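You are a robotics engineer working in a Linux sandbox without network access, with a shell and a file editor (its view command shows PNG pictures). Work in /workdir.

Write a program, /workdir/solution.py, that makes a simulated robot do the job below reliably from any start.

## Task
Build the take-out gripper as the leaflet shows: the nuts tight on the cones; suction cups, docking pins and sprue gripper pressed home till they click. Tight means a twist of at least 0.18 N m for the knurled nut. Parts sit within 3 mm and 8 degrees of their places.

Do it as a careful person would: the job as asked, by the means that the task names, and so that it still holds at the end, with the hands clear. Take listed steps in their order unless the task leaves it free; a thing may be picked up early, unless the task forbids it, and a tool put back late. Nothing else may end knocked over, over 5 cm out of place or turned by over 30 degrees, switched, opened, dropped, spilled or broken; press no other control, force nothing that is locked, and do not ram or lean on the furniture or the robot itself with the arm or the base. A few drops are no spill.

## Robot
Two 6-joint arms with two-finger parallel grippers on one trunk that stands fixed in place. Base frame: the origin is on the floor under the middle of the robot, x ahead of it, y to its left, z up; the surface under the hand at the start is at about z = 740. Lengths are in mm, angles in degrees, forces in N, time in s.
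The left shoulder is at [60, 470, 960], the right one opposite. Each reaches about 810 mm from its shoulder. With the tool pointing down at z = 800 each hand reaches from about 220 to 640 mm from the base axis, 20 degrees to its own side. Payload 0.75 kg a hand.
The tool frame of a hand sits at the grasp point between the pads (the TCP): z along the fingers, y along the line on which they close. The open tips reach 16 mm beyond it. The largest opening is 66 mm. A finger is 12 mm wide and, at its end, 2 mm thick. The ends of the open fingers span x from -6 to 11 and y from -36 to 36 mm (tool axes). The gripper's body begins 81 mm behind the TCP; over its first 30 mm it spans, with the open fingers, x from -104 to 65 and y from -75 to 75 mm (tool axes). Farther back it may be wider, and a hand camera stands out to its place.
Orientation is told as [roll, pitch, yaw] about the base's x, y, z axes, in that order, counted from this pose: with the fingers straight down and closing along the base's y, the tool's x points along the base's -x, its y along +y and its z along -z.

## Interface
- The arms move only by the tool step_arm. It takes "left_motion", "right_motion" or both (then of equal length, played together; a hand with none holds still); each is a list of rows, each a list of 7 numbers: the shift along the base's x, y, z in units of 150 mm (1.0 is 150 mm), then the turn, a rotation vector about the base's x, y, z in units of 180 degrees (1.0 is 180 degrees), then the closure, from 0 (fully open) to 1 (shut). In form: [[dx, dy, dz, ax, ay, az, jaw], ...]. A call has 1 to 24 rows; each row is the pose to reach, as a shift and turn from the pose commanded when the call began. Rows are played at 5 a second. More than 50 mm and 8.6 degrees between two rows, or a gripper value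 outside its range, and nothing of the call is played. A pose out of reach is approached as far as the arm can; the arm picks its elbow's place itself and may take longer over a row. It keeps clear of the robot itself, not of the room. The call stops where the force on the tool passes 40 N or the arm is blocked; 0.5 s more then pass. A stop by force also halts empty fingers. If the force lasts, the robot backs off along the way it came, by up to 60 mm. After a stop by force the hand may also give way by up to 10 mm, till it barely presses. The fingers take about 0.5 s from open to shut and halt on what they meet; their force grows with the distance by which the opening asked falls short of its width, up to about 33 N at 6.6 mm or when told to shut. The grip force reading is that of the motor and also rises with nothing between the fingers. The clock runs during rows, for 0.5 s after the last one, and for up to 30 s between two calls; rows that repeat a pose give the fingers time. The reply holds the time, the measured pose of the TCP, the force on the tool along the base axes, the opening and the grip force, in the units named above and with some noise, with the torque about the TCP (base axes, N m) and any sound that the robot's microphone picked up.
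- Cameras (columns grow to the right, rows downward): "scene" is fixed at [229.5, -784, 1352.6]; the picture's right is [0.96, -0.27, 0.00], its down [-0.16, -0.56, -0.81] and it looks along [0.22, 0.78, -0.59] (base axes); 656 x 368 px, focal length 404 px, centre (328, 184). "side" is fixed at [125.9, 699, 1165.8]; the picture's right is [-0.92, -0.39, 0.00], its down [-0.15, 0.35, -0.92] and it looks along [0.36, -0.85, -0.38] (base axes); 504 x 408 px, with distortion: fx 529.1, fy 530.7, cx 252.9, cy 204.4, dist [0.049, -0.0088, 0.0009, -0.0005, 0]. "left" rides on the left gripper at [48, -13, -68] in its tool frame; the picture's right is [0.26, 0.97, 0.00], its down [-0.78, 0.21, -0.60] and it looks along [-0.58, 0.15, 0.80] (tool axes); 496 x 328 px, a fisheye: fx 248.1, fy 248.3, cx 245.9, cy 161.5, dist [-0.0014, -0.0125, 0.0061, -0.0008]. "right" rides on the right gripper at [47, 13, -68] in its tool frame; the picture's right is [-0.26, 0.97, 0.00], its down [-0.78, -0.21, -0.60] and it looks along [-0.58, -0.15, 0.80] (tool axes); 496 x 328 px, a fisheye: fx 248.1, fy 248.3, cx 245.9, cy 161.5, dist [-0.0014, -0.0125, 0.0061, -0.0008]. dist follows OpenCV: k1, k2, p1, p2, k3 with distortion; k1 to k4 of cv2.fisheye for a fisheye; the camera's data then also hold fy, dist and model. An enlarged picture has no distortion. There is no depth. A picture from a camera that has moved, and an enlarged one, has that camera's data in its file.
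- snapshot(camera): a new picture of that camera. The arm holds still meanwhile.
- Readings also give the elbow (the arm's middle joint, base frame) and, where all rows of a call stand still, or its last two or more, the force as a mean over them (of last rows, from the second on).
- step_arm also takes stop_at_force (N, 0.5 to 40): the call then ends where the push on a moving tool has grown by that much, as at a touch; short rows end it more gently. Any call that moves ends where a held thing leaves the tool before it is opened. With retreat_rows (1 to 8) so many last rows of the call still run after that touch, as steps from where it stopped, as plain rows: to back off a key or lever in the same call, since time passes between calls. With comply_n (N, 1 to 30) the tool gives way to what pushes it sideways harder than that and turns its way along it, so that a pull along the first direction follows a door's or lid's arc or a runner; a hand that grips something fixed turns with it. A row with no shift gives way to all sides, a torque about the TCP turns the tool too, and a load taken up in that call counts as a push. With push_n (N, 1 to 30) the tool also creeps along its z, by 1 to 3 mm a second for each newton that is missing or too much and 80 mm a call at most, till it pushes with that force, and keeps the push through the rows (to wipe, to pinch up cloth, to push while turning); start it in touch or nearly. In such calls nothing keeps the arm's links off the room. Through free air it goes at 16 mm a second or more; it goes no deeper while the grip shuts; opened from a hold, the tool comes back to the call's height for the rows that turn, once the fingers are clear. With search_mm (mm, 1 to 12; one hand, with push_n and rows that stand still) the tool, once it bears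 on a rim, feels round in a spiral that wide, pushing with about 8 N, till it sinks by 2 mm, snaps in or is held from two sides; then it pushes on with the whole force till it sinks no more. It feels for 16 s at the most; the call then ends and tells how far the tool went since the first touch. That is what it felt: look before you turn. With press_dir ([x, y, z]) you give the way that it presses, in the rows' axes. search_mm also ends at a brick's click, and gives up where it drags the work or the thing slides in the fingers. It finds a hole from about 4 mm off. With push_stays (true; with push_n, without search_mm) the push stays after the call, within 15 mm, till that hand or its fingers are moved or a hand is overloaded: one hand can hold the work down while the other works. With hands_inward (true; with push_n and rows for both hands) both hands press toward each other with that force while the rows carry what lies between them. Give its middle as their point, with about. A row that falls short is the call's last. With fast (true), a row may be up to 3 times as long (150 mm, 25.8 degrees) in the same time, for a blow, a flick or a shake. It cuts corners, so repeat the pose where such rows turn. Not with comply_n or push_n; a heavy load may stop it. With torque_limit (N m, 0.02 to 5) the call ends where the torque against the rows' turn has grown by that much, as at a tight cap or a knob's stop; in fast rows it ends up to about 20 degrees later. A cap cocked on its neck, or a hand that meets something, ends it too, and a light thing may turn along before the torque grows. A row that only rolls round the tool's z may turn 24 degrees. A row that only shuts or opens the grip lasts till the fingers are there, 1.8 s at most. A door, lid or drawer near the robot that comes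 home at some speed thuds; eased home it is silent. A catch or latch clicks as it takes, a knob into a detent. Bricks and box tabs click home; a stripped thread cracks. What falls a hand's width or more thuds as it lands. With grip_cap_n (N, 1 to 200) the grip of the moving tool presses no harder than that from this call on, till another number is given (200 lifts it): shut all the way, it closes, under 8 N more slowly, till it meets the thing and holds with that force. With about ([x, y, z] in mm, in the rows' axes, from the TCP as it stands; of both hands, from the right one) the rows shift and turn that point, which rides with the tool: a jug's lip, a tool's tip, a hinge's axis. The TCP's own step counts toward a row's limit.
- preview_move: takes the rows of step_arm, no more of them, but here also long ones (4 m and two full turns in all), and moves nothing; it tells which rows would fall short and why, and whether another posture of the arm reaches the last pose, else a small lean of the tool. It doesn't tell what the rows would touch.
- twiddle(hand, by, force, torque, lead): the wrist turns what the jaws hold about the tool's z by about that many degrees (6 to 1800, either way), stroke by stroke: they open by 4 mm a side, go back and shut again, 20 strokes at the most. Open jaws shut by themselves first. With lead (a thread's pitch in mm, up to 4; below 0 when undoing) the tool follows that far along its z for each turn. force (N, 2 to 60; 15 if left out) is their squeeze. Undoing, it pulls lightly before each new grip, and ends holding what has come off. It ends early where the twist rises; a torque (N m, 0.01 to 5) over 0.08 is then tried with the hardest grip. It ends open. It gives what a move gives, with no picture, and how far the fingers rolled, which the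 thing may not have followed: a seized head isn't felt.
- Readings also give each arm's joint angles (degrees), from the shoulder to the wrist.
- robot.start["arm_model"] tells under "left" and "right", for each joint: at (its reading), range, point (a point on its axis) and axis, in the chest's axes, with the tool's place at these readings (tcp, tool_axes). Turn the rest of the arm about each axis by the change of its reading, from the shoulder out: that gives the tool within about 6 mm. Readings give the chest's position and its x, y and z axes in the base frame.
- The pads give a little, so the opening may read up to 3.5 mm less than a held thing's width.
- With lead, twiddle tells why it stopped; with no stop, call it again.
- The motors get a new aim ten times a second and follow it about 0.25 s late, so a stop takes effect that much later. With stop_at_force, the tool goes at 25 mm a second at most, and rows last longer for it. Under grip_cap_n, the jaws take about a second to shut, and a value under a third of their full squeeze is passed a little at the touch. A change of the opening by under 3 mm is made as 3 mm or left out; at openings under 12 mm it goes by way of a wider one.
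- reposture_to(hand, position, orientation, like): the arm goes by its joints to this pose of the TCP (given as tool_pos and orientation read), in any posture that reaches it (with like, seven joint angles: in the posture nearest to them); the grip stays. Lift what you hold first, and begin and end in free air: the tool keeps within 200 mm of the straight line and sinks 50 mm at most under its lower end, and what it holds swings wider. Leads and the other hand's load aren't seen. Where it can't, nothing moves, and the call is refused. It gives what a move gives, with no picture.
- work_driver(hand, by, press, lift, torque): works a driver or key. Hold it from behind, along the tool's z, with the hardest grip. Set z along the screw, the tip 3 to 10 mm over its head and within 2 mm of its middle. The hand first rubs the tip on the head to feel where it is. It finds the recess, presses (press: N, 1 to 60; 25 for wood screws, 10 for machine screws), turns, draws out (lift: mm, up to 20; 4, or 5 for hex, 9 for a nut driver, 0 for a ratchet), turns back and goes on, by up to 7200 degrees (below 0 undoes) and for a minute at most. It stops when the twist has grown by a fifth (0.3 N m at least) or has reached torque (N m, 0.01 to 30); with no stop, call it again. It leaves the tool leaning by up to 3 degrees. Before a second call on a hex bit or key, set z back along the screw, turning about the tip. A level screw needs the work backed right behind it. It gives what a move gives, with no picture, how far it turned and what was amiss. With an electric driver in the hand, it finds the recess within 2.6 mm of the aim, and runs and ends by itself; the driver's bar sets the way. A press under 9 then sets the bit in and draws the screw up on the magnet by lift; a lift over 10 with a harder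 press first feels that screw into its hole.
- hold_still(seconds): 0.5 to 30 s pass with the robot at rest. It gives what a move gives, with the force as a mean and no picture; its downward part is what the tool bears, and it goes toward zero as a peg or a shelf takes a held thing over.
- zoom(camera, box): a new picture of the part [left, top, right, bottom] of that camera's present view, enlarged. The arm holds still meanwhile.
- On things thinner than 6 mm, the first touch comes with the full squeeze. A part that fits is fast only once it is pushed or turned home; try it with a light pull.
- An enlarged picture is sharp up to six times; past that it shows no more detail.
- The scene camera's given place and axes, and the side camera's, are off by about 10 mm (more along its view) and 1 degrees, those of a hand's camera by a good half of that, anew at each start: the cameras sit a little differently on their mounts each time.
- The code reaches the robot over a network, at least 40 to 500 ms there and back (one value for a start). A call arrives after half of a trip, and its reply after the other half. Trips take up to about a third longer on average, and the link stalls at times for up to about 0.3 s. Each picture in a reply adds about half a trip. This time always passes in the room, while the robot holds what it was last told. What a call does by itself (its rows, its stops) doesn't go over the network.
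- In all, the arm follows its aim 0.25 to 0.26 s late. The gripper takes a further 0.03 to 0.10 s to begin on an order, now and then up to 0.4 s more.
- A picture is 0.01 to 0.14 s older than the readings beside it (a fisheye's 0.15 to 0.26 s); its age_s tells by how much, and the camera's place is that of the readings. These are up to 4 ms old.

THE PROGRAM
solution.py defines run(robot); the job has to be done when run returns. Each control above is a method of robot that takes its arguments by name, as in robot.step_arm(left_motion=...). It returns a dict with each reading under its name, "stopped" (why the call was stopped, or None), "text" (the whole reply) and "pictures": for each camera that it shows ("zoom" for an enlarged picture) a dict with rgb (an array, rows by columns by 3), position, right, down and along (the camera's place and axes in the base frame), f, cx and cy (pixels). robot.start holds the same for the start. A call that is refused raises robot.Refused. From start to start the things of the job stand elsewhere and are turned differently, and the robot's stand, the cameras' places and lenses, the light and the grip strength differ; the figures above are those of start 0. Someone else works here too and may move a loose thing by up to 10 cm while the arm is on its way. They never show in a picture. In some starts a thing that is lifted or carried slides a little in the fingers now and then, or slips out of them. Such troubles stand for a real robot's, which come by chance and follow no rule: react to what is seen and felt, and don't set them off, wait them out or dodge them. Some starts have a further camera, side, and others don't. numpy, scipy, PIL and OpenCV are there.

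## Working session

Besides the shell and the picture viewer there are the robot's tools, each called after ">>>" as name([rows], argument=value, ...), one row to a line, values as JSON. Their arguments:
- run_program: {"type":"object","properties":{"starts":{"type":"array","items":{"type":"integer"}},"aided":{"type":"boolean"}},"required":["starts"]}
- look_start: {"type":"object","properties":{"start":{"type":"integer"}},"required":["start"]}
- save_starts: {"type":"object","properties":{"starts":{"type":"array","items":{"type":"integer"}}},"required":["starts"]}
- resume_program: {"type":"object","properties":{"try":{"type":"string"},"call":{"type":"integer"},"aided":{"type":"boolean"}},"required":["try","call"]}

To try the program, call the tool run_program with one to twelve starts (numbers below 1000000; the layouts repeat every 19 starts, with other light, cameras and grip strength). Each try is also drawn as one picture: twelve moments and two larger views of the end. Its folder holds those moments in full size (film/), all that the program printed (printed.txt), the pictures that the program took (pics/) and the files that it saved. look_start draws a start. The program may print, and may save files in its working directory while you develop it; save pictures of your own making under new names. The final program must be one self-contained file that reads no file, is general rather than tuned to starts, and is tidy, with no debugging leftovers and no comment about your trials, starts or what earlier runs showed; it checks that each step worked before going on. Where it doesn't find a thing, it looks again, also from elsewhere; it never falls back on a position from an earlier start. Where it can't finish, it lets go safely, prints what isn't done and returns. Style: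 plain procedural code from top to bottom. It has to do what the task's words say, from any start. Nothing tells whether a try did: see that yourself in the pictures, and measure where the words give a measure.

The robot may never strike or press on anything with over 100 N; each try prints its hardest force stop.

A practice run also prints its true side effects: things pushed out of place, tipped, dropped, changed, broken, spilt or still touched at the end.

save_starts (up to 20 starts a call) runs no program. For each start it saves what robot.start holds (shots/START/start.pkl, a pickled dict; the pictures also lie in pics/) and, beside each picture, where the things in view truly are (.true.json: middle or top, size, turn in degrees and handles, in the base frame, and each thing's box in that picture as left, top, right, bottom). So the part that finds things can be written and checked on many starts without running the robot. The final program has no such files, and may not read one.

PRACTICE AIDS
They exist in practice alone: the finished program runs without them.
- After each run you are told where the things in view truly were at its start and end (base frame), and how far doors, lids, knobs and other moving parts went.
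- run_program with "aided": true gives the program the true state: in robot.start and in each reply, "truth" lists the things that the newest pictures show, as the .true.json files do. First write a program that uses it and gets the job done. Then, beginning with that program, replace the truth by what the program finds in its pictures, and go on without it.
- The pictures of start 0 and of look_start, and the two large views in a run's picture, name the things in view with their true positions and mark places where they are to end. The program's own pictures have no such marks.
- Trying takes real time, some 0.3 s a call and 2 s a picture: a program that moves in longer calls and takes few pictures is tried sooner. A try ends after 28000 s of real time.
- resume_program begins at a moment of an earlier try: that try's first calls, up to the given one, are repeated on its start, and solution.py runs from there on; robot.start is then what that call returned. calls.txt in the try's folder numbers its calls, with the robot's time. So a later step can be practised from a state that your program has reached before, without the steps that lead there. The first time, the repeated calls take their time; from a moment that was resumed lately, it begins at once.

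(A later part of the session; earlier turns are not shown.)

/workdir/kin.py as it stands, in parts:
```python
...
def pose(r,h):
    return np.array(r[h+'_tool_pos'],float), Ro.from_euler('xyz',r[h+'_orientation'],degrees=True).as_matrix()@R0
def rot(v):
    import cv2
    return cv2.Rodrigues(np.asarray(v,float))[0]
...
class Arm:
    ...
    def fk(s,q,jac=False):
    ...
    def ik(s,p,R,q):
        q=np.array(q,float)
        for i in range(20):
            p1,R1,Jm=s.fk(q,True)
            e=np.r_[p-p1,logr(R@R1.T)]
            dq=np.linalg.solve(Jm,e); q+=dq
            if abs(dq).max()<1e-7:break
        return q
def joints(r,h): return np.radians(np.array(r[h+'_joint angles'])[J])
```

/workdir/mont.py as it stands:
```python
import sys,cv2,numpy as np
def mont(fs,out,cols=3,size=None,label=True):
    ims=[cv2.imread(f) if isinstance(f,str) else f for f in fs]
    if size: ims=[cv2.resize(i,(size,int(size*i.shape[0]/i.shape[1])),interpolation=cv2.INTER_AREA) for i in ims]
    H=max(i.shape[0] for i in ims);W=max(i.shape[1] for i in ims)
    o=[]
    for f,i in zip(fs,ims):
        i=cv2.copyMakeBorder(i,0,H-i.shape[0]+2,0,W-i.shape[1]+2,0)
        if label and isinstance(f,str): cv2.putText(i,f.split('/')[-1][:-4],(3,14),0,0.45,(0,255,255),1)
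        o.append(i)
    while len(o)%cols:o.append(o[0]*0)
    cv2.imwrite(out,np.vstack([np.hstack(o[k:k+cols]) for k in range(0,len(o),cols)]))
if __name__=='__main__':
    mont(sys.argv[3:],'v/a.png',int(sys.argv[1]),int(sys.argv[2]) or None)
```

View /workdir/v/a.png

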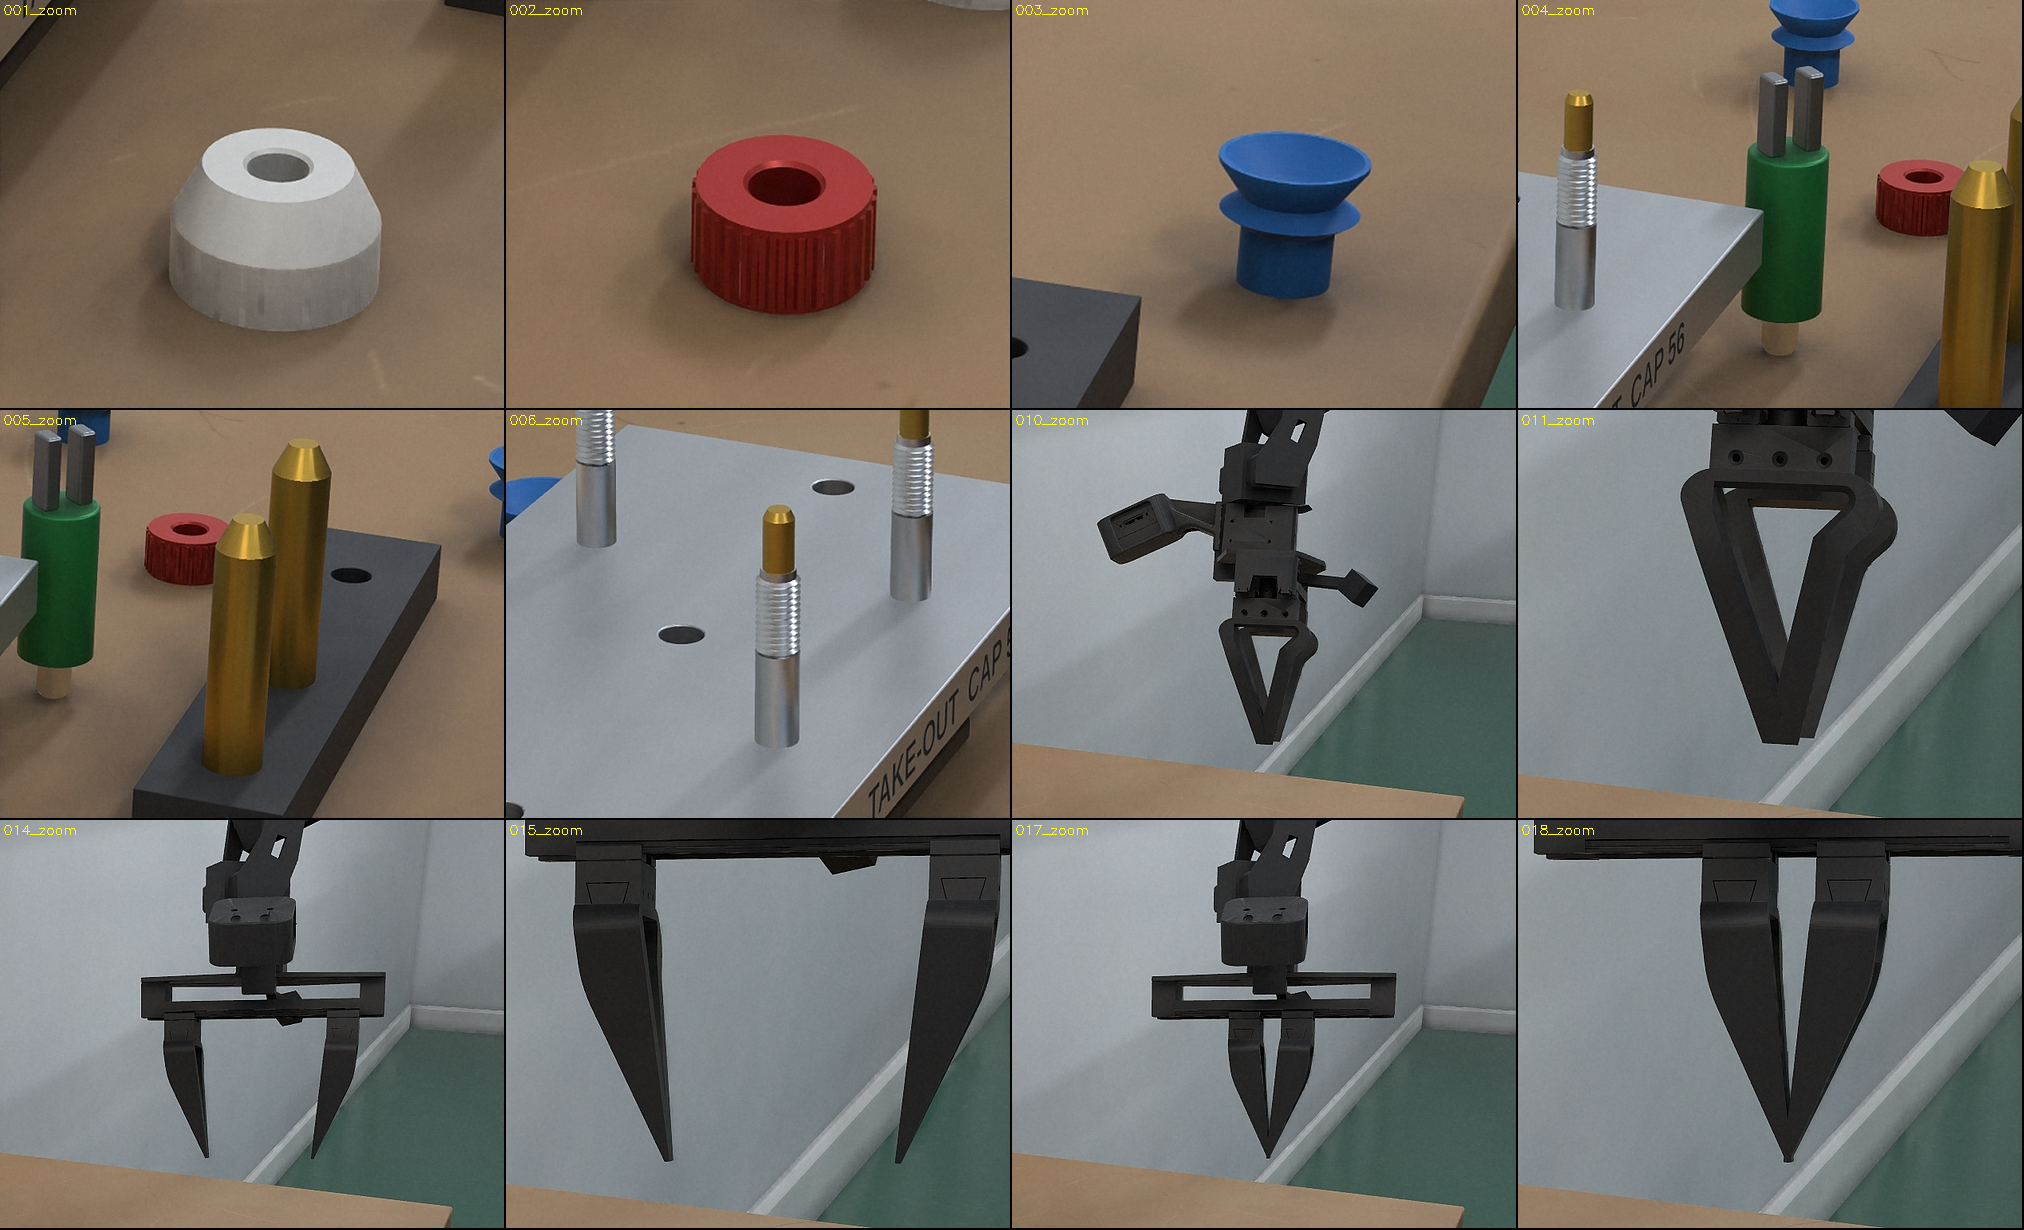

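```bash
cd /workdir; cat > lay.py <<'E'
import json,glob,numpy as np
def layout(s):
    T={}
    for f in glob.glob(f'/workdir/shots/{s%19}/pics/*.true.json'):
        for t in json.load(open(f))['things']:
            T[(t['name'],tuple(t['centre']))]=t
    pin=max([k[1] for k in T if k[0]=='docking pin'],key=lambda c:c[1])
    pl=np.array(pin[:2])+[135,80]
    N={'docking pin':'pin','knurled nut':'nut','sprue gripper':'sprue','stand-off cone':'cone','suction cup':'cup'}
    return pl,[(N[k[0]],np.array(k[1][:2])) for k in sorted(T) if k[0] in N]
E
cat > /tmp/a.py <<'E'
import sys
sys.path.insert(0,'/workdir')
from kin import *
from lay import *
SH={'left':np.array([60,470,960.]),'right':np.array([60,-470,960.])}
def hand(w):
    P=[]
    for s in [0,5,10,15,20,26,32,38,44,50,58,67,77]:
        hx=5.5+.326*min(s,69); yo=2+.44*s if s<=50 else 24+min(s-50,17)*.18
        for sg in(1,-1):
            for x in np.linspace(-hx,hx,5): P+=[(x,sg*(w+yo),16-s),(x,sg*(w+.08*s),16-s)]
    for y in np.linspace(-77,77,17):
        for x in(-20,20):P.append((x,y,-81))
    for x,z in((61,-71),(71,-81),(49,-81),(35,-83)):
        for y in(4,13,22):P.append((x,y,z))
    for x,z in((-102,-94),(-83,-104),(-64,-112),(-111,-117)):
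        for y in(-21,-10,0,10,21):P.append((x,y,z))
    return np.array(P,float)
def box(X,c,h):
    d=abs(X-c)-h; return np.linalg.norm(np.maximum(d,0),axis=-1)+np.minimum(d.max(-1),0)
def cyl(X,c,r,top):
    a=np.linalg.norm(X[...,:2]-c,axis=-1)-r;b=X[...,2]-top
    return np.hypot(np.maximum(a,0),np.maximum(b,0))+np.minimum(np.maximum(a,b),0)
DIM=dict(cone=(17,22,4),nut=(13,14,4),cup=(14,26,5),sprue=(11,81,35),pin=(8,88,55))
def grasp(az,tilt,flip,roll=0):
    a,t=np.radians(az),np.radians(tilt)
    z=np.array([np.sin(t)*np.cos(a),np.sin(t)*np.sin(a),-np.cos(t)])
    y=np.array([-np.sin(a),np.cos(a),0])*(-1 if flip else 1)
    return rot(np.array([np.cos(a),np.sin(a),0])*np.radians(roll))@np.column_stack([np.cross(y,z),y,z])
for s in range(19):
    pl,parts=layout(s);out=[]
    for i,(k,c) in enumerate(parts):
        r,H,g=DIM[k];hp=hand(r+4);res=[]
        for rolls in([0],[-10,10],[-20,20]):
            G=[(az,t,f,ro) for az in range(-180,180,10) for t in range(0,56,5) for f in(0,1) for ro in rolls]
            R=np.array([grasp(*x) for x in G])
            tip=np.r_[c,740+g]+np.outer([5.5*np.sin(np.radians(x[1]))+(r+4)*abs(np.sin(np.radians(x[3]))) for x in G],[0,0,1]);p=tip-13*R[:,:,2]
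            W=p-200*R[:,:,2];ok=np.minimum(*[np.linalg.norm(W-SH[h],axis=1) for h in SH])<598
            if not ok.any():res.append((-99,));continue
            X=np.einsum('nij,kj->nki',R[ok],hp)+p[ok,None]
            d=box(X,np.r_[pl,782],[67.5,120,8])
            d=np.minimum(d,box(X,np.r_[pl+[-135,-140],750],[20,80,10]))
            d=np.minimum(d,np.where(hp[:,2]<-60,X[...,2]-740,99))
            for a in(-42,42):
                for b in(-44,44):d=np.minimum(d,cyl(X,pl+[a,b],5,846))
            for j,(k2,c2) in enumerate(parts):
                if j!=i and np.linalg.norm(c2-c)<200:d=np.minimum(d,cyl(X,c2,DIM[k2][0],740+DIM[k2][1]))
            d=d.min(1);b=d.argmax();res.append((round(d[b]),*np.array(G)[ok][b].tolist()))
            if d[b]>6:break
        if res[0][0]<6: out.append(f'   {k} {c} rel {c-pl} D {min(np.linalg.norm(c-SH[h][:2]) for h in SH):.0f} {res}')
    print(s,pl);print('\n'.join(out))
E
python3 /tmp/a.py
```

```text
0 [455. -60.]
   cone [544. -21.] rel [89. 39.] D 660 [(-6, 0, 25, 0, 0), (-6, -100, 55, 0, 10), (-1, 10, 10, 0, 20)]
1 [405. 140.]

2 [405. 140.]
   cup [500.  47.] rel [ 95. -93.] D 610 [(3, -120, 50, 0, 0), (6, -180, 0, 0, 10), (13, -180, 10, 0, 20)]
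3 [505. -60.]
   cup [ 618. -141.] rel [113. -81.] D 648 [(4, 0, 20, 0, 0), (13, 0, 10, 0, 10)]
4 [455. -60.]
   nut [571.   4.] rel [116.  64.] D 692 [(4, -90, 55, 0, 0), (0, -80, 50, 0, -10), (8, -10, 20, 0, -20)]
5 [455. -10.]
   cup [565. -38.] rel [110. -28.] D 665 [(-3, 90, 35, 0, 0), (2, 90, 50, 0, 10), (15, 10, 10, 1, 20)]
6 [ 355. -110.]

7 [555.  90.]
   cone [643. 139.] rel [88. 49.] D 670 [(-6, -10, 25, 0, 0), (-7, -20, 25, 0, 10), (-6, -10, 15, 0, -20)]
8 [ 455. -110.]
   cone [547. -39.] rel [92. 71.] D 650 [(-6, 0, 25, 0, 0), (-5, 10, 15, 0, 10), (0, 10, 10, 1, 20)]
9 [505. -60.]
   nut [ 597. -109.] rel [ 92. -49.] D 647 [(-6, -10, 25, 0, 0), (-5, 0, 10, 0, 10), (0, 10, 10, 0, 20)]
10 [355. -10.]

11 [505. -10.]
   nut [608.  35.] rel [103.  45.] D 700 [(-6, -20, 55, 0, 0), (-6, -90, 55, 0, 10), (-4, -20, 25, 0, -20)]
12 [405. -60.]

13 [ 455. -110.]

14 [455.  40.]
   cone [583. -20.] rel [128. -60.] D 690 [(4, 90, 55, 0, 0), (10, 10, 25, 0, 10)]
15 [555. -10.]
   cup [ 625. -143.] rel [  70. -133.] D 653 [(-4, 40, 55, 0, 0), (-3, 60, 45, 0, 10), (-4, 50, 35, 0, 20)]
16 [505.  40.]
   cup [604.   7.] rel [ 99. -33.] D 714 [(-6, -20, 50, 0, 0), (-7, -40, 45, 0, 10), (-5, -20, 30, 0, -20)]
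17 [405. -10.]
   nut [512. -10.] rel [107.   0.] D 645 [(4, -100, 45, 0, 0), (8, 10, 10, 0, 10)]
   sprue [385. 121.] rel [-20. 131.] D 477 [(5, -90, 55, 0, 0), (5, -90, 55, 0, -10), (5, -90, 55, 0, -20)]
18 [505.  40.]
```

```bash
cd /workdir; cat > /tmp/a.py <<'E'
import pickle,sys
sys.path.insert(0,'/workdir')
from kin import *
np.set_printoptions(precision=2,suppress=True,linewidth=220,formatter={'float':lambda x:'%5.2f'%x})
L=pickle.load(open(sys.argv[1]+'/log.pkl','rb'))
st=L[0]['r']; A={h:Arm(st,h) for h in('left','right')}
pq={}
for e in L[1:]:
    if 'qc' not in e:continue
    h=e['h'];r=e['r'];p,R=pose(r,h);q=joints(r,h)
    qm=A[h].ik(p,R,q)
    if h in pq and h=='right':
        F=np.r_[r[h+'_contact_force'],np.array(r[h+'_ft_torque'])*1000]
        tau=A[h].fk(qm,True)[2].T@F/1000
        print(e['tag'],'dcmd',np.degrees(e['qc']-pq[h][0]).clip(-9.99,9.99),'dq',np.degrees(qm-pq[h][1]).clip(-9.99,9.99),'lag',np.degrees(e['qc']-qm),'tau',-tau)
    pq[h]=(e['qc'],qm)
E
python3 /tmp/a.py runs/005_start0
```

```text
 dcmd [ 0.03 -0.02  0.03 -0.07 -0.03 -9.99] dq [-0.24  1.22 -1.01  1.47  2.43 -9.99] lag [ 0.43 -0.34  0.73 -1.33 -2.32  0.45] tau [-0.09 -0.02 -0.94 -0.01 -0.63 -0.06]
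 dcmd [ 0.00  0.00  0.00  0.00  0.00  0.00] dq [ 0.04 -0.01  0.00 -0.26 -0.42 -0.43] lag [ 0.39 -0.32  0.73 -1.07 -1.90  0.88] tau [-0.33  0.09 -0.44 -0.12 -0.33 -0.05]
big dcmd [-0.27  9.99 -9.99 -9.99  9.99  9.99] dq [-0.13  9.99 -9.99 -9.99  9.99  9.99] lag [ 0.25  0.32 -0.77 -1.00 -0.17  1.07] tau [-0.42 -0.49 -1.90 -0.15 -1.43  0.08]
fric dcmd [ 0.33 -0.69 -2.30 -1.45  0.94  1.24] dq [ 0.00  0.13 -2.95 -1.61  1.30  1.68] lag [ 0.57 -0.50 -0.12 -0.84 -0.53  0.63] tau [ 0.22 -0.66 -0.82  0.10 -0.44  0.01]
fric dcmd [-0.07  1.38  2.51  2.76  0.01 -2.73] dq [ 0.01  0.54  2.23  2.48 -0.42 -2.25] lag [ 0.50  0.34  0.16 -0.57 -0.10  0.14] tau [ 0.62  0.43  0.22  0.26 -0.01 -0.03]
fric dcmd [ 0.60 -2.09  0.93 -2.28  0.14  1.62] dq [ 0.36 -0.38  0.90 -1.79  0.02  1.05] lag [ 0.74 -1.37  0.19 -1.05  0.02  0.71] tau [ 0.03  0.16  2.04  0.04  1.77  0.05]
fric dcmd [-1.34  1.17 -3.51 -0.15 -0.58  0.32] dq [-0.72 -0.05 -2.80 -0.27 -0.16  0.21] lag [ 0.12 -0.16 -0.52 -0.93 -0.40  0.82] tau [-0.22 -0.16 -1.23 -0.08 -1.06  0.07]
fric dcmd [ 0.76 -0.12  4.84  2.57  0.04  0.01] dq [ 0.16 -0.02  3.95  2.11 -0.24  0.23] lag [ 0.72 -0.26  0.37 -0.47 -0.12  0.60] tau [ 0.35  0.68  1.01  0.19  0.58  0.02]
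fric dcmd [ 0.18  0.02 -4.31 -0.78 -0.48 -1.02] dq [ 0.19  0.05 -2.94 -0.40 -0.59 -0.68] lag [ 0.70 -0.29 -1.00 -0.85 -0.02  0.26] tau [ 0.11 -0.63 -1.19  0.01 -0.77 -0.05]
fric dcmd [-0.49  1.50  3.99 -1.09  0.14  0.03] dq [ 0.04  0.88  2.85 -0.85  0.16  0.05] lag [ 0.18  0.33  0.15 -1.09 -0.04  0.25] tau [-0.32  0.87  0.70 -0.17  0.18 -0.04]
fric dcmd [ 0.26 -1.65 -2.71  1.60 -1.03  0.90] dq [-0.05  0.04 -2.00  1.35 -0.84  0.36] lag [ 0.48 -1.36 -0.56 -0.85 -0.23  0.80] tau [ 0.29 -0.93 -0.46  0.20  0.06  0.08]
fric dcmd [-1.22  1.48  1.98 -1.95  1.95 -1.69] dq [-0.99  0.04  1.24 -1.70  1.52 -1.15] lag [ 0.25  0.08  0.18 -1.10  0.19  0.26] tau [ 0.65  0.40  0.60  0.16  0.34 -0.05]
fric dcmd [ 0.61 -2.05 -1.68  1.67 -1.94 -0.02] dq [ 0.18 -0.48 -1.00  1.19 -1.28  0.01] lag [ 0.68 -1.48 -0.50 -0.61 -0.46  0.22] tau [ 0.52 -1.20 -0.37  0.21  0.29 -0.01]
fric dcmd [ 0.16  0.14 -1.80 -0.65  0.20  1.86] dq [ 0.06 -0.09 -1.95 -0.28  0.11  1.00] lag [ 0.78 -1.25 -0.35 -0.98 -0.37  1.08] tau [ 0.47 -0.87 -0.89  0.14 -0.36  0.03]
fric dcmd [-0.49  2.23  1.37 -1.42  0.99  0.77] dq [ 0.04  0.80  0.77 -1.52  0.72  1.13] lag [ 0.25  0.18  0.26 -0.89 -0.09  0.72] tau [-0.34  0.46  0.25 -0.13  0.02  0.04]
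fric dcmd [ 0.58  0.04  0.67  0.96 -0.03  0.20] dq [ 0.10  0.14  1.05  0.72 -0.20  0.21] lag [ 0.73  0.07 -0.12 -0.65  0.08  0.71] tau [ 0.15  0.66  0.93  0.11  0.49  0.02]
fric dcmd [ 1.22 -1.48  1.29  0.22 -0.27 -0.63] dq [ 1.40  0.01  1.06  0.22  0.03 -0.03] lag [ 0.55 -1.42  0.11 -0.65 -0.22  0.11] tau [ 0.09 -0.87  0.47  0.07  0.88 -0.06]
fric dcmd [-1.28  0.82 -0.23  1.30 -1.24 -0.17] dq [-0.79 -0.06  0.05  1.20 -1.51  0.02] lag [ 0.06 -0.54 -0.18 -0.55  0.05 -0.09] tau [-0.23  0.11  0.69 -0.12  0.58 -0.02]
fric dcmd [ 1.23  0.70 -3.48 -0.21  2.60  0.68] dq [ 0.65  0.13 -2.98  0.09  2.85  0.13] lag [ 0.64  0.04 -0.68 -0.84 -0.20  0.47] tau [-0.45 -0.58 -1.68 -0.15 -1.22  0.09]
fric dcmd [-1.87  0.01  4.38 -0.12 -1.50 -2.17] dq [-1.32 -0.14  3.50 -0.15 -1.60 -1.65] lag [ 0.09  0.19  0.20 -0.82 -0.11 -0.05] tau [ 0.19  1.07  1.01 -0.07  0.36 -0.08]
fric dcmd [ 1.57 -0.15 -3.12 -0.85 -0.11  2.10] dq [ 1.06  0.15 -2.39 -0.57  0.11  1.13] lag [ 0.60 -0.10 -0.53 -1.10 -0.33  0.91] tau [ 0.20 -0.69 -1.65  0.10 -1.15  0.07]
fric dcmd [-1.83 -0.57  1.74 -1.53  0.83 -2.75] dq [-1.46 -0.06  1.06 -1.49  0.51 -1.98] lag [ 0.23 -0.61  0.15 -1.14 -0.01  0.15] tau [-0.09  0.41  1.36 -0.14  1.04 -0.05]
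fric dcmd [ 1.72 -0.66  1.57  0.11  0.37  0.15] dq [ 1.56 -0.03  1.55 -0.27  0.47 -0.11] lag [ 0.39 -1.24  0.17 -0.76 -0.11  0.41] tau [ 0.04  0.69  2.04  0.04  1.43 -0.04]
fric dcmd [-0.99 -0.25  0.18  1.49 -1.75  0.52] dq [-0.73  0.00  0.01  1.47 -1.38  0.09] lag [ 0.13 -1.49  0.34 -0.74 -0.48  0.85] tau [-0.13  0.43  1.75 -0.00  1.33  0.05]
fric dcmd [ 1.31 -0.61 -4.21 -0.82  0.98  0.94] dq [ 0.78 -0.67 -3.17 -0.52  0.52  0.85] lag [ 0.65 -1.43 -0.70 -1.04 -0.02  0.93] tau [ 0.34 -1.02 -0.52  0.14  0.07  0.07]
fric dcmd [-0.19  1.00  0.82  0.37  0.70  0.22] dq [ 0.02 -0.07 -0.05  0.10  0.62  0.31] lag [ 0.45 -0.36  0.18 -0.76  0.05  0.84] tau [ 0.23  0.79  1.15  0.15  0.69  0.08]
fric dcmd [ 0.36 -0.57  1.32  0.54  0.09 -1.44] dq [ 0.10  0.02  1.22  0.47  0.37 -0.64] lag [ 0.70 -0.95  0.27 -0.69 -0.23  0.03] tau [ 0.54  0.33  1.51  0.16  1.21 -0.09]
fric dcmd [-1.33  1.62 -2.55  0.69 -1.30  2.05] dq [-0.71  0.52 -1.52  0.74 -1.23  1.38] lag [ 0.09  0.15 -0.75 -0.74 -0.30  0.71] tau [ 0.25 -0.59 -1.81  0.15 -1.40  0.07]
big dcmd [ 1.66 -7.74  9.99 -0.97 -9.99 -0.99] dq [ 1.03 -5.91  8.71 -0.33 -9.99 -1.00] lag [ 0.71 -1.67  0.55 -1.38 -0.58  0.72] tau [ 0.23 -0.09  1.43 -0.04  1.17 -0.07]
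big dcmd [-0.36 -3.05  9.99 -0.00 -9.99  0.00] dq [ 0.04 -3.55  9.99  0.72 -9.99 -1.27] lag [ 0.31 -1.17 -0.21 -2.11  0.06  1.99] tau [-0.27 -0.39  1.48 -0.07  0.87 -0.02]
fric dcmd [-1.18 -0.40 -2.11  0.46 -0.68  0.61] dq [-1.02 -0.27 -1.32  0.27 -0.51  0.31] lag [ 0.15 -1.30 -1.00 -1.92 -0.10  2.29] tau [-0.09 -1.67 -1.08  0.04 -0.37  0.05]
fric dcmd [ 2.24 -0.71  3.93 -1.78  0.32 -0.82] dq [ 1.84 -0.81  2.67 -1.34  0.54 -0.43] lag [ 0.56 -1.20  0.26 -2.36 -0.32  1.90] tau [-0.05 -0.45  1.16 -0.05  0.79 -0.05]
fric dcmd [-1.09  2.55 -0.45  0.75 -0.33  1.30] dq [-0.64  0.88  0.09  0.47 -0.57  0.63] lag [ 0.10  0.47 -0.28 -2.08 -0.08  2.56] tau [ 0.16  0.81  0.68  0.05  0.19  0.04]
fric dcmd [ 0.94 -1.40 -2.16  2.06  0.14 -2.04] dq [ 0.30  0.03 -1.30  2.10  0.20 -1.36] lag [ 0.74 -0.96 -1.13 -2.12 -0.14  1.89] tau [ 0.13 -1.38 -0.61  0.03 -0.12  0.01]
fric dcmd [-0.00  0.90  1.62 -0.11  1.83  1.70] dq [ 0.11 -0.01  0.73 -0.12  1.43  1.27] lag [ 0.63 -0.05 -0.25 -2.11  0.26  2.31] tau [ 0.62  0.32  0.94  0.12  0.53  0.05]
fric dcmd [-0.05 -1.70 -2.63 -0.87 -0.63 -1.74] dq [-0.01 -0.40 -2.12 -0.40  0.08 -1.84] lag [ 0.59 -1.35 -0.76 -2.57 -0.46  2.41] tau [-0.38 -1.24 -0.71 -0.11 -0.23 -0.06]
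fric dcmd [-1.12  1.99  2.10 -0.28 -1.56  1.08] dq [-0.73  0.44  1.10  0.13 -1.44  0.15] lag [ 0.21  0.20  0.25 -2.97 -0.58  3.34] tau [-0.01  0.91  0.85  0.05  0.32  0.05]
fric dcmd [ 0.31 -2.46  2.10 -0.02 -0.56  0.74] dq [ 0.02 -0.89  2.18 -0.85 -0.93  1.66] lag [ 0.50 -1.37  0.17 -2.15 -0.21  2.42] tau [ 0.22 -0.50  1.33  0.13  0.81  0.10]
fric dcmd [ 1.09  1.50 -3.31 -1.15  2.00 -1.73] dq [ 1.08 -0.02 -2.47 -1.18  2.09 -1.01] lag [ 0.51  0.16 -0.68 -2.12 -0.30  1.69] tau [-0.10  0.16 -1.39 -0.09 -0.81 -0.09]
fric dcmd [-0.96  0.04  3.21 -0.35 -0.52  1.65] dq [-0.55 -0.08  2.82 -0.40 -0.94  1.03] lag [ 0.10  0.27 -0.28 -2.06  0.12  2.31] tau [ 0.12  0.72  0.80  0.04  0.30  0.03]
fric dcmd [-0.96 -0.64 -4.50  1.96 -1.24 -1.05] dq [-0.80  0.06 -3.92  1.67 -0.73 -0.49] lag [-0.06 -0.43 -0.86 -1.77 -0.39  1.75] tau [-0.12  0.13 -0.46 -0.01 -0.32 -0.01]
fric dcmd [ 1.67  0.25  4.25  0.12  2.48 -0.80] dq [ 1.14 -0.05  3.51  0.20  1.86 -0.86] lag [ 0.47 -0.13 -0.11 -1.85  0.23  1.80] tau [-0.16  0.74  1.19 -0.04  0.58 -0.01]
fric dcmd [-1.92 -1.21 -0.22 -0.40 -1.26  0.11] dq [-1.59 -0.05  0.16 -0.04 -0.51 -0.22] lag [ 0.14 -1.28 -0.49 -2.20 -0.52  2.13] tau [-0.30 -0.71  0.03 -0.13  0.09 -0.06]
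fric dcmd [ 1.44  0.74 -0.79 -0.52  0.03  1.88] dq [ 1.13 -0.04 -0.24 -0.62 -0.55  1.66] lag [ 0.46 -0.50 -1.04 -2.10  0.07  2.35] tau [-0.17 -0.65 -1.04  0.01 -0.50  0.05]
fric dcmd [-1.39  0.78 -2.57  1.04 -0.06  0.60] dq [-0.96 -0.04 -2.42  0.81  0.12  0.70] lag [ 0.02  0.32 -1.19 -1.87 -0.11  2.25] tau [ 0.04 -0.91 -1.93  0.15 -0.95  0.12]
fric dcmd [ 0.22  1.15  3.02 -0.98  0.97 -1.16] dq [-0.05  1.02  2.02 -0.65  0.89 -0.66] lag [ 0.29  0.45 -0.20 -2.20 -0.02  1.75] tau [ 0.01  1.09  0.88 -0.05  0.33 -0.03]
fric dcmd [ 1.13 -0.15 -3.68  1.06 -1.30 -0.83] dq [ 0.84  0.03 -2.89  0.84 -0.83 -0.90] lag [ 0.58  0.27 -0.99 -1.98 -0.49  1.82] tau [-0.26 -0.58 -1.75 -0.03 -0.97 -0.01]
fric dcmd [ 0.81 -0.40  2.10 -1.24  1.49 -0.72] dq [ 0.73  0.02  1.43 -0.74  0.76 -0.97] lag [ 0.67 -0.15 -0.32 -2.47  0.23  2.08] tau [ 0.23  0.26  0.74  0.01  0.42 -0.03]
fric dcmd [-0.69  0.02  1.57 -0.30 -0.24  0.42] dq [-0.08 -0.04  1.45 -0.29 -0.02  0.08] lag [ 0.06 -0.08 -0.20 -2.49  0.01  2.42] tau [-0.02  0.18  0.72  0.01  0.42  0.02]
fric dcmd [-0.83 -1.12 -1.29 -0.63 -1.17 -0.68] dq [-0.83  0.02 -0.49 -0.82 -0.86 -0.13] lag [ 0.06 -1.22 -0.99 -2.29 -0.30  1.87] tau [-0.01 -1.80 -1.15 -0.03 -0.37 -0.03]
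fric dcmd [ 0.92  1.30 -2.01  1.77  1.24  2.94] dq [ 0.43 -0.03 -1.77  1.12  0.69  2.48] lag [ 0.55  0.11 -1.24 -1.64  0.25  2.34] tau [ 0.18 -0.29 -1.34  0.11 -0.69  0.06]
fric dcmd [ 0.24 -1.28  4.20  0.81 -0.95 -0.69] dq [ 0.14 -0.07  2.94  1.22 -0.39 -0.42] lag [ 0.65 -1.11  0.02 -2.05 -0.31  2.08] tau [ 0.11 -0.37  1.35 -0.03  0.83 -0.04]
fric dcmd [ 0.17  0.16 -0.58 -0.82 -0.63  0.04] dq [ 0.12 -0.03  0.07 -0.70 -0.72  0.01] lag [ 0.70 -0.92 -0.62 -2.17 -0.22  2.11] tau [ 0.59 -1.04  0.07  0.15  0.20  0.06]
fric dcmd [-0.82 -1.15 -2.36 -1.88  0.55 -1.02] dq [-0.35 -0.91 -2.19 -1.09  0.53 -1.32] lag [ 0.22 -1.16 -0.79 -2.96 -0.20  2.41] tau [-0.18 -1.45 -0.77 -0.11 -0.15 -0.07]
fric dcmd [-0.35  1.48 -1.34  2.58  0.62  1.19] dq [-0.08  0.01 -1.22  1.04  0.58  1.65] lag [-0.05  0.31 -0.91 -1.42 -0.16  1.95] tau [ 0.20  0.16 -1.35  0.09 -0.81  0.05]
big dcmd [-7.67  4.13 -5.71  9.99  9.99 -9.99] dq [-7.95  4.70 -6.43  9.99  9.99 -9.99] lag [ 0.23 -0.26 -0.19 -0.97 -1.29  0.59] tau [-0.90 -0.25 -1.63  0.08 -1.07 -0.03]
big dcmd [ 9.99  0.01 -0.03 -9.99  0.02  9.99] dq [ 9.99  0.08  0.63 -9.99 -2.31  9.99] lag [ 0.33 -0.33 -0.85 -0.16  1.04  0.70] tau [-0.40  0.32  1.02  0.09  0.56  0.02]
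big dcmd [ 0.80 -0.38 -9.99  9.99  9.99 -3.12] dq [ 1.02  0.12 -9.99  9.99  9.99 -2.03] lag [ 0.10 -0.83 -0.38  0.44 -0.16 -0.38] tau [-0.04 -1.15 -1.29 -0.05 -0.49 -0.08]
big dcmd [-6.09  1.11  2.57  9.18 -8.00 -9.99] dq [-6.19  1.06  0.99  9.99 -5.89 -9.99] lag [ 0.20 -0.78  1.20 -0.87 -2.27 -0.18] tau [-0.55 -0.17 -1.19 -0.09 -0.92 -0.04]
big dcmd [-3.92 -0.77 -0.79 -4.79 -9.99  9.99] dq [-3.11 -0.13 -1.46 -6.96 -9.99  9.99] lag [-0.61 -1.42  1.87  1.30 -3.16 -0.69] tau [-0.38 -0.34 -1.50  0.00 -1.13  0.08]
big dcmd [-4.55 -0.44  9.99  9.99 -9.99 -9.99] dq [-4.46 -0.27  9.99  9.99 -9.99 -9.99] lag [-0.70 -1.60  1.17  2.74 -1.56 -2.85] tau [-0.03  0.00  1.58 -0.19  1.07 -0.03]
big dcmd [ 1.19  8.22 -9.99 -3.50 -3.74  9.99] dq [ 0.51  7.06 -9.99 -3.10 -3.14  9.99] lag [-0.02 -0.43  0.66  2.33 -2.16 -2.03] tau [ 0.17 -0.10 -1.42  0.19 -1.08  0.05]
big dcmd [-0.62 -9.99  9.99 -9.99  9.99  9.99] dq [ 0.01 -9.93  9.99 -9.99  9.99  9.99] lag [-0.65 -1.83  1.53  1.28 -1.92 -0.58] tau [ 0.22 -0.01  1.82  0.10  1.44  0.05]
big dcmd [ 9.99 -9.99  9.99 -5.68  0.06 -9.99] dq [ 9.73 -9.99  9.99 -4.08 -1.81 -9.99] lag [ 0.44 -0.72  0.38 -0.31 -0.05 -0.33] tau [ 0.36 -0.11  1.41  0.22  1.06 -0.07]
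big dcmd [-9.99  9.99 -9.99  9.99  0.50 -9.99] dq [-9.99  9.99 -9.99  9.99  2.74 -9.99] lag [ 0.38 -0.81  0.91 -0.63 -2.29 -0.17] tau [-0.24 -0.80 -1.95  0.23 -1.18 -0.03]
 dcmd [-9.99 -9.99  9.99 -9.99  6.16  9.99] dq [-9.99 -9.99  9.99 -9.99  4.73  9.99] lag [ 0.13 -0.40  1.11 -1.12 -0.86  1.06] tau [-0.04  0.11  1.36 -0.10  0.81  0.04]
```

```bash
cd /workdir; cat > /tmp/a.py <<'E'
import pickle,sys,cv2
sys.path.insert(0,'/workdir')
from mont import mont
L=pickle.load(open('runs/005_start19/log.pkl','rb'))
P=[e for e in L if e['tag']=='pic']
print(len(P),[(e['h'][0]) for e in P]); print({k:v for k,v in P[0]['pic'].items() if k!='rgb'})
sel=[0,5,6,11,12,13,14,15,16,17,18,19,20,21,26,27,28,29,30,31]
mont([P[i]['pic']['rgb'][...,::-1].copy() for i in sel if i<len(P)],'v/a.png',5,380)
E
python3 /tmp/a.py
```

```text
42 ['r', 'r', 'r', 'r', 'r', 'r', 'r', 'r', 'r', 'r', 'r', 'r', 'r', 'r', 'r', 'r', 'r', 'r', 'r', 'r', 'r', 'l', 'l', 'l', 'l', 'l', 'l', 'l', 'l', 'l', 'l', 'l', 'l', 'l', 'l', 'l', 'l', 'l', 'l', 'l', 'l', 'l']
{'position': array([ 387.6, -130.3,  995.6]), 'right': array([-0.5056,  0.8627,  0.0148]), 'down': array([0.7053, 0.4032, 0.583 ]), 'along': array([ 0.497 ,  0.3052, -0.8123]), 'f': 232.6, 'cx': 249.8, 'cy': 309.1, 'age_s': 0.216}
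```

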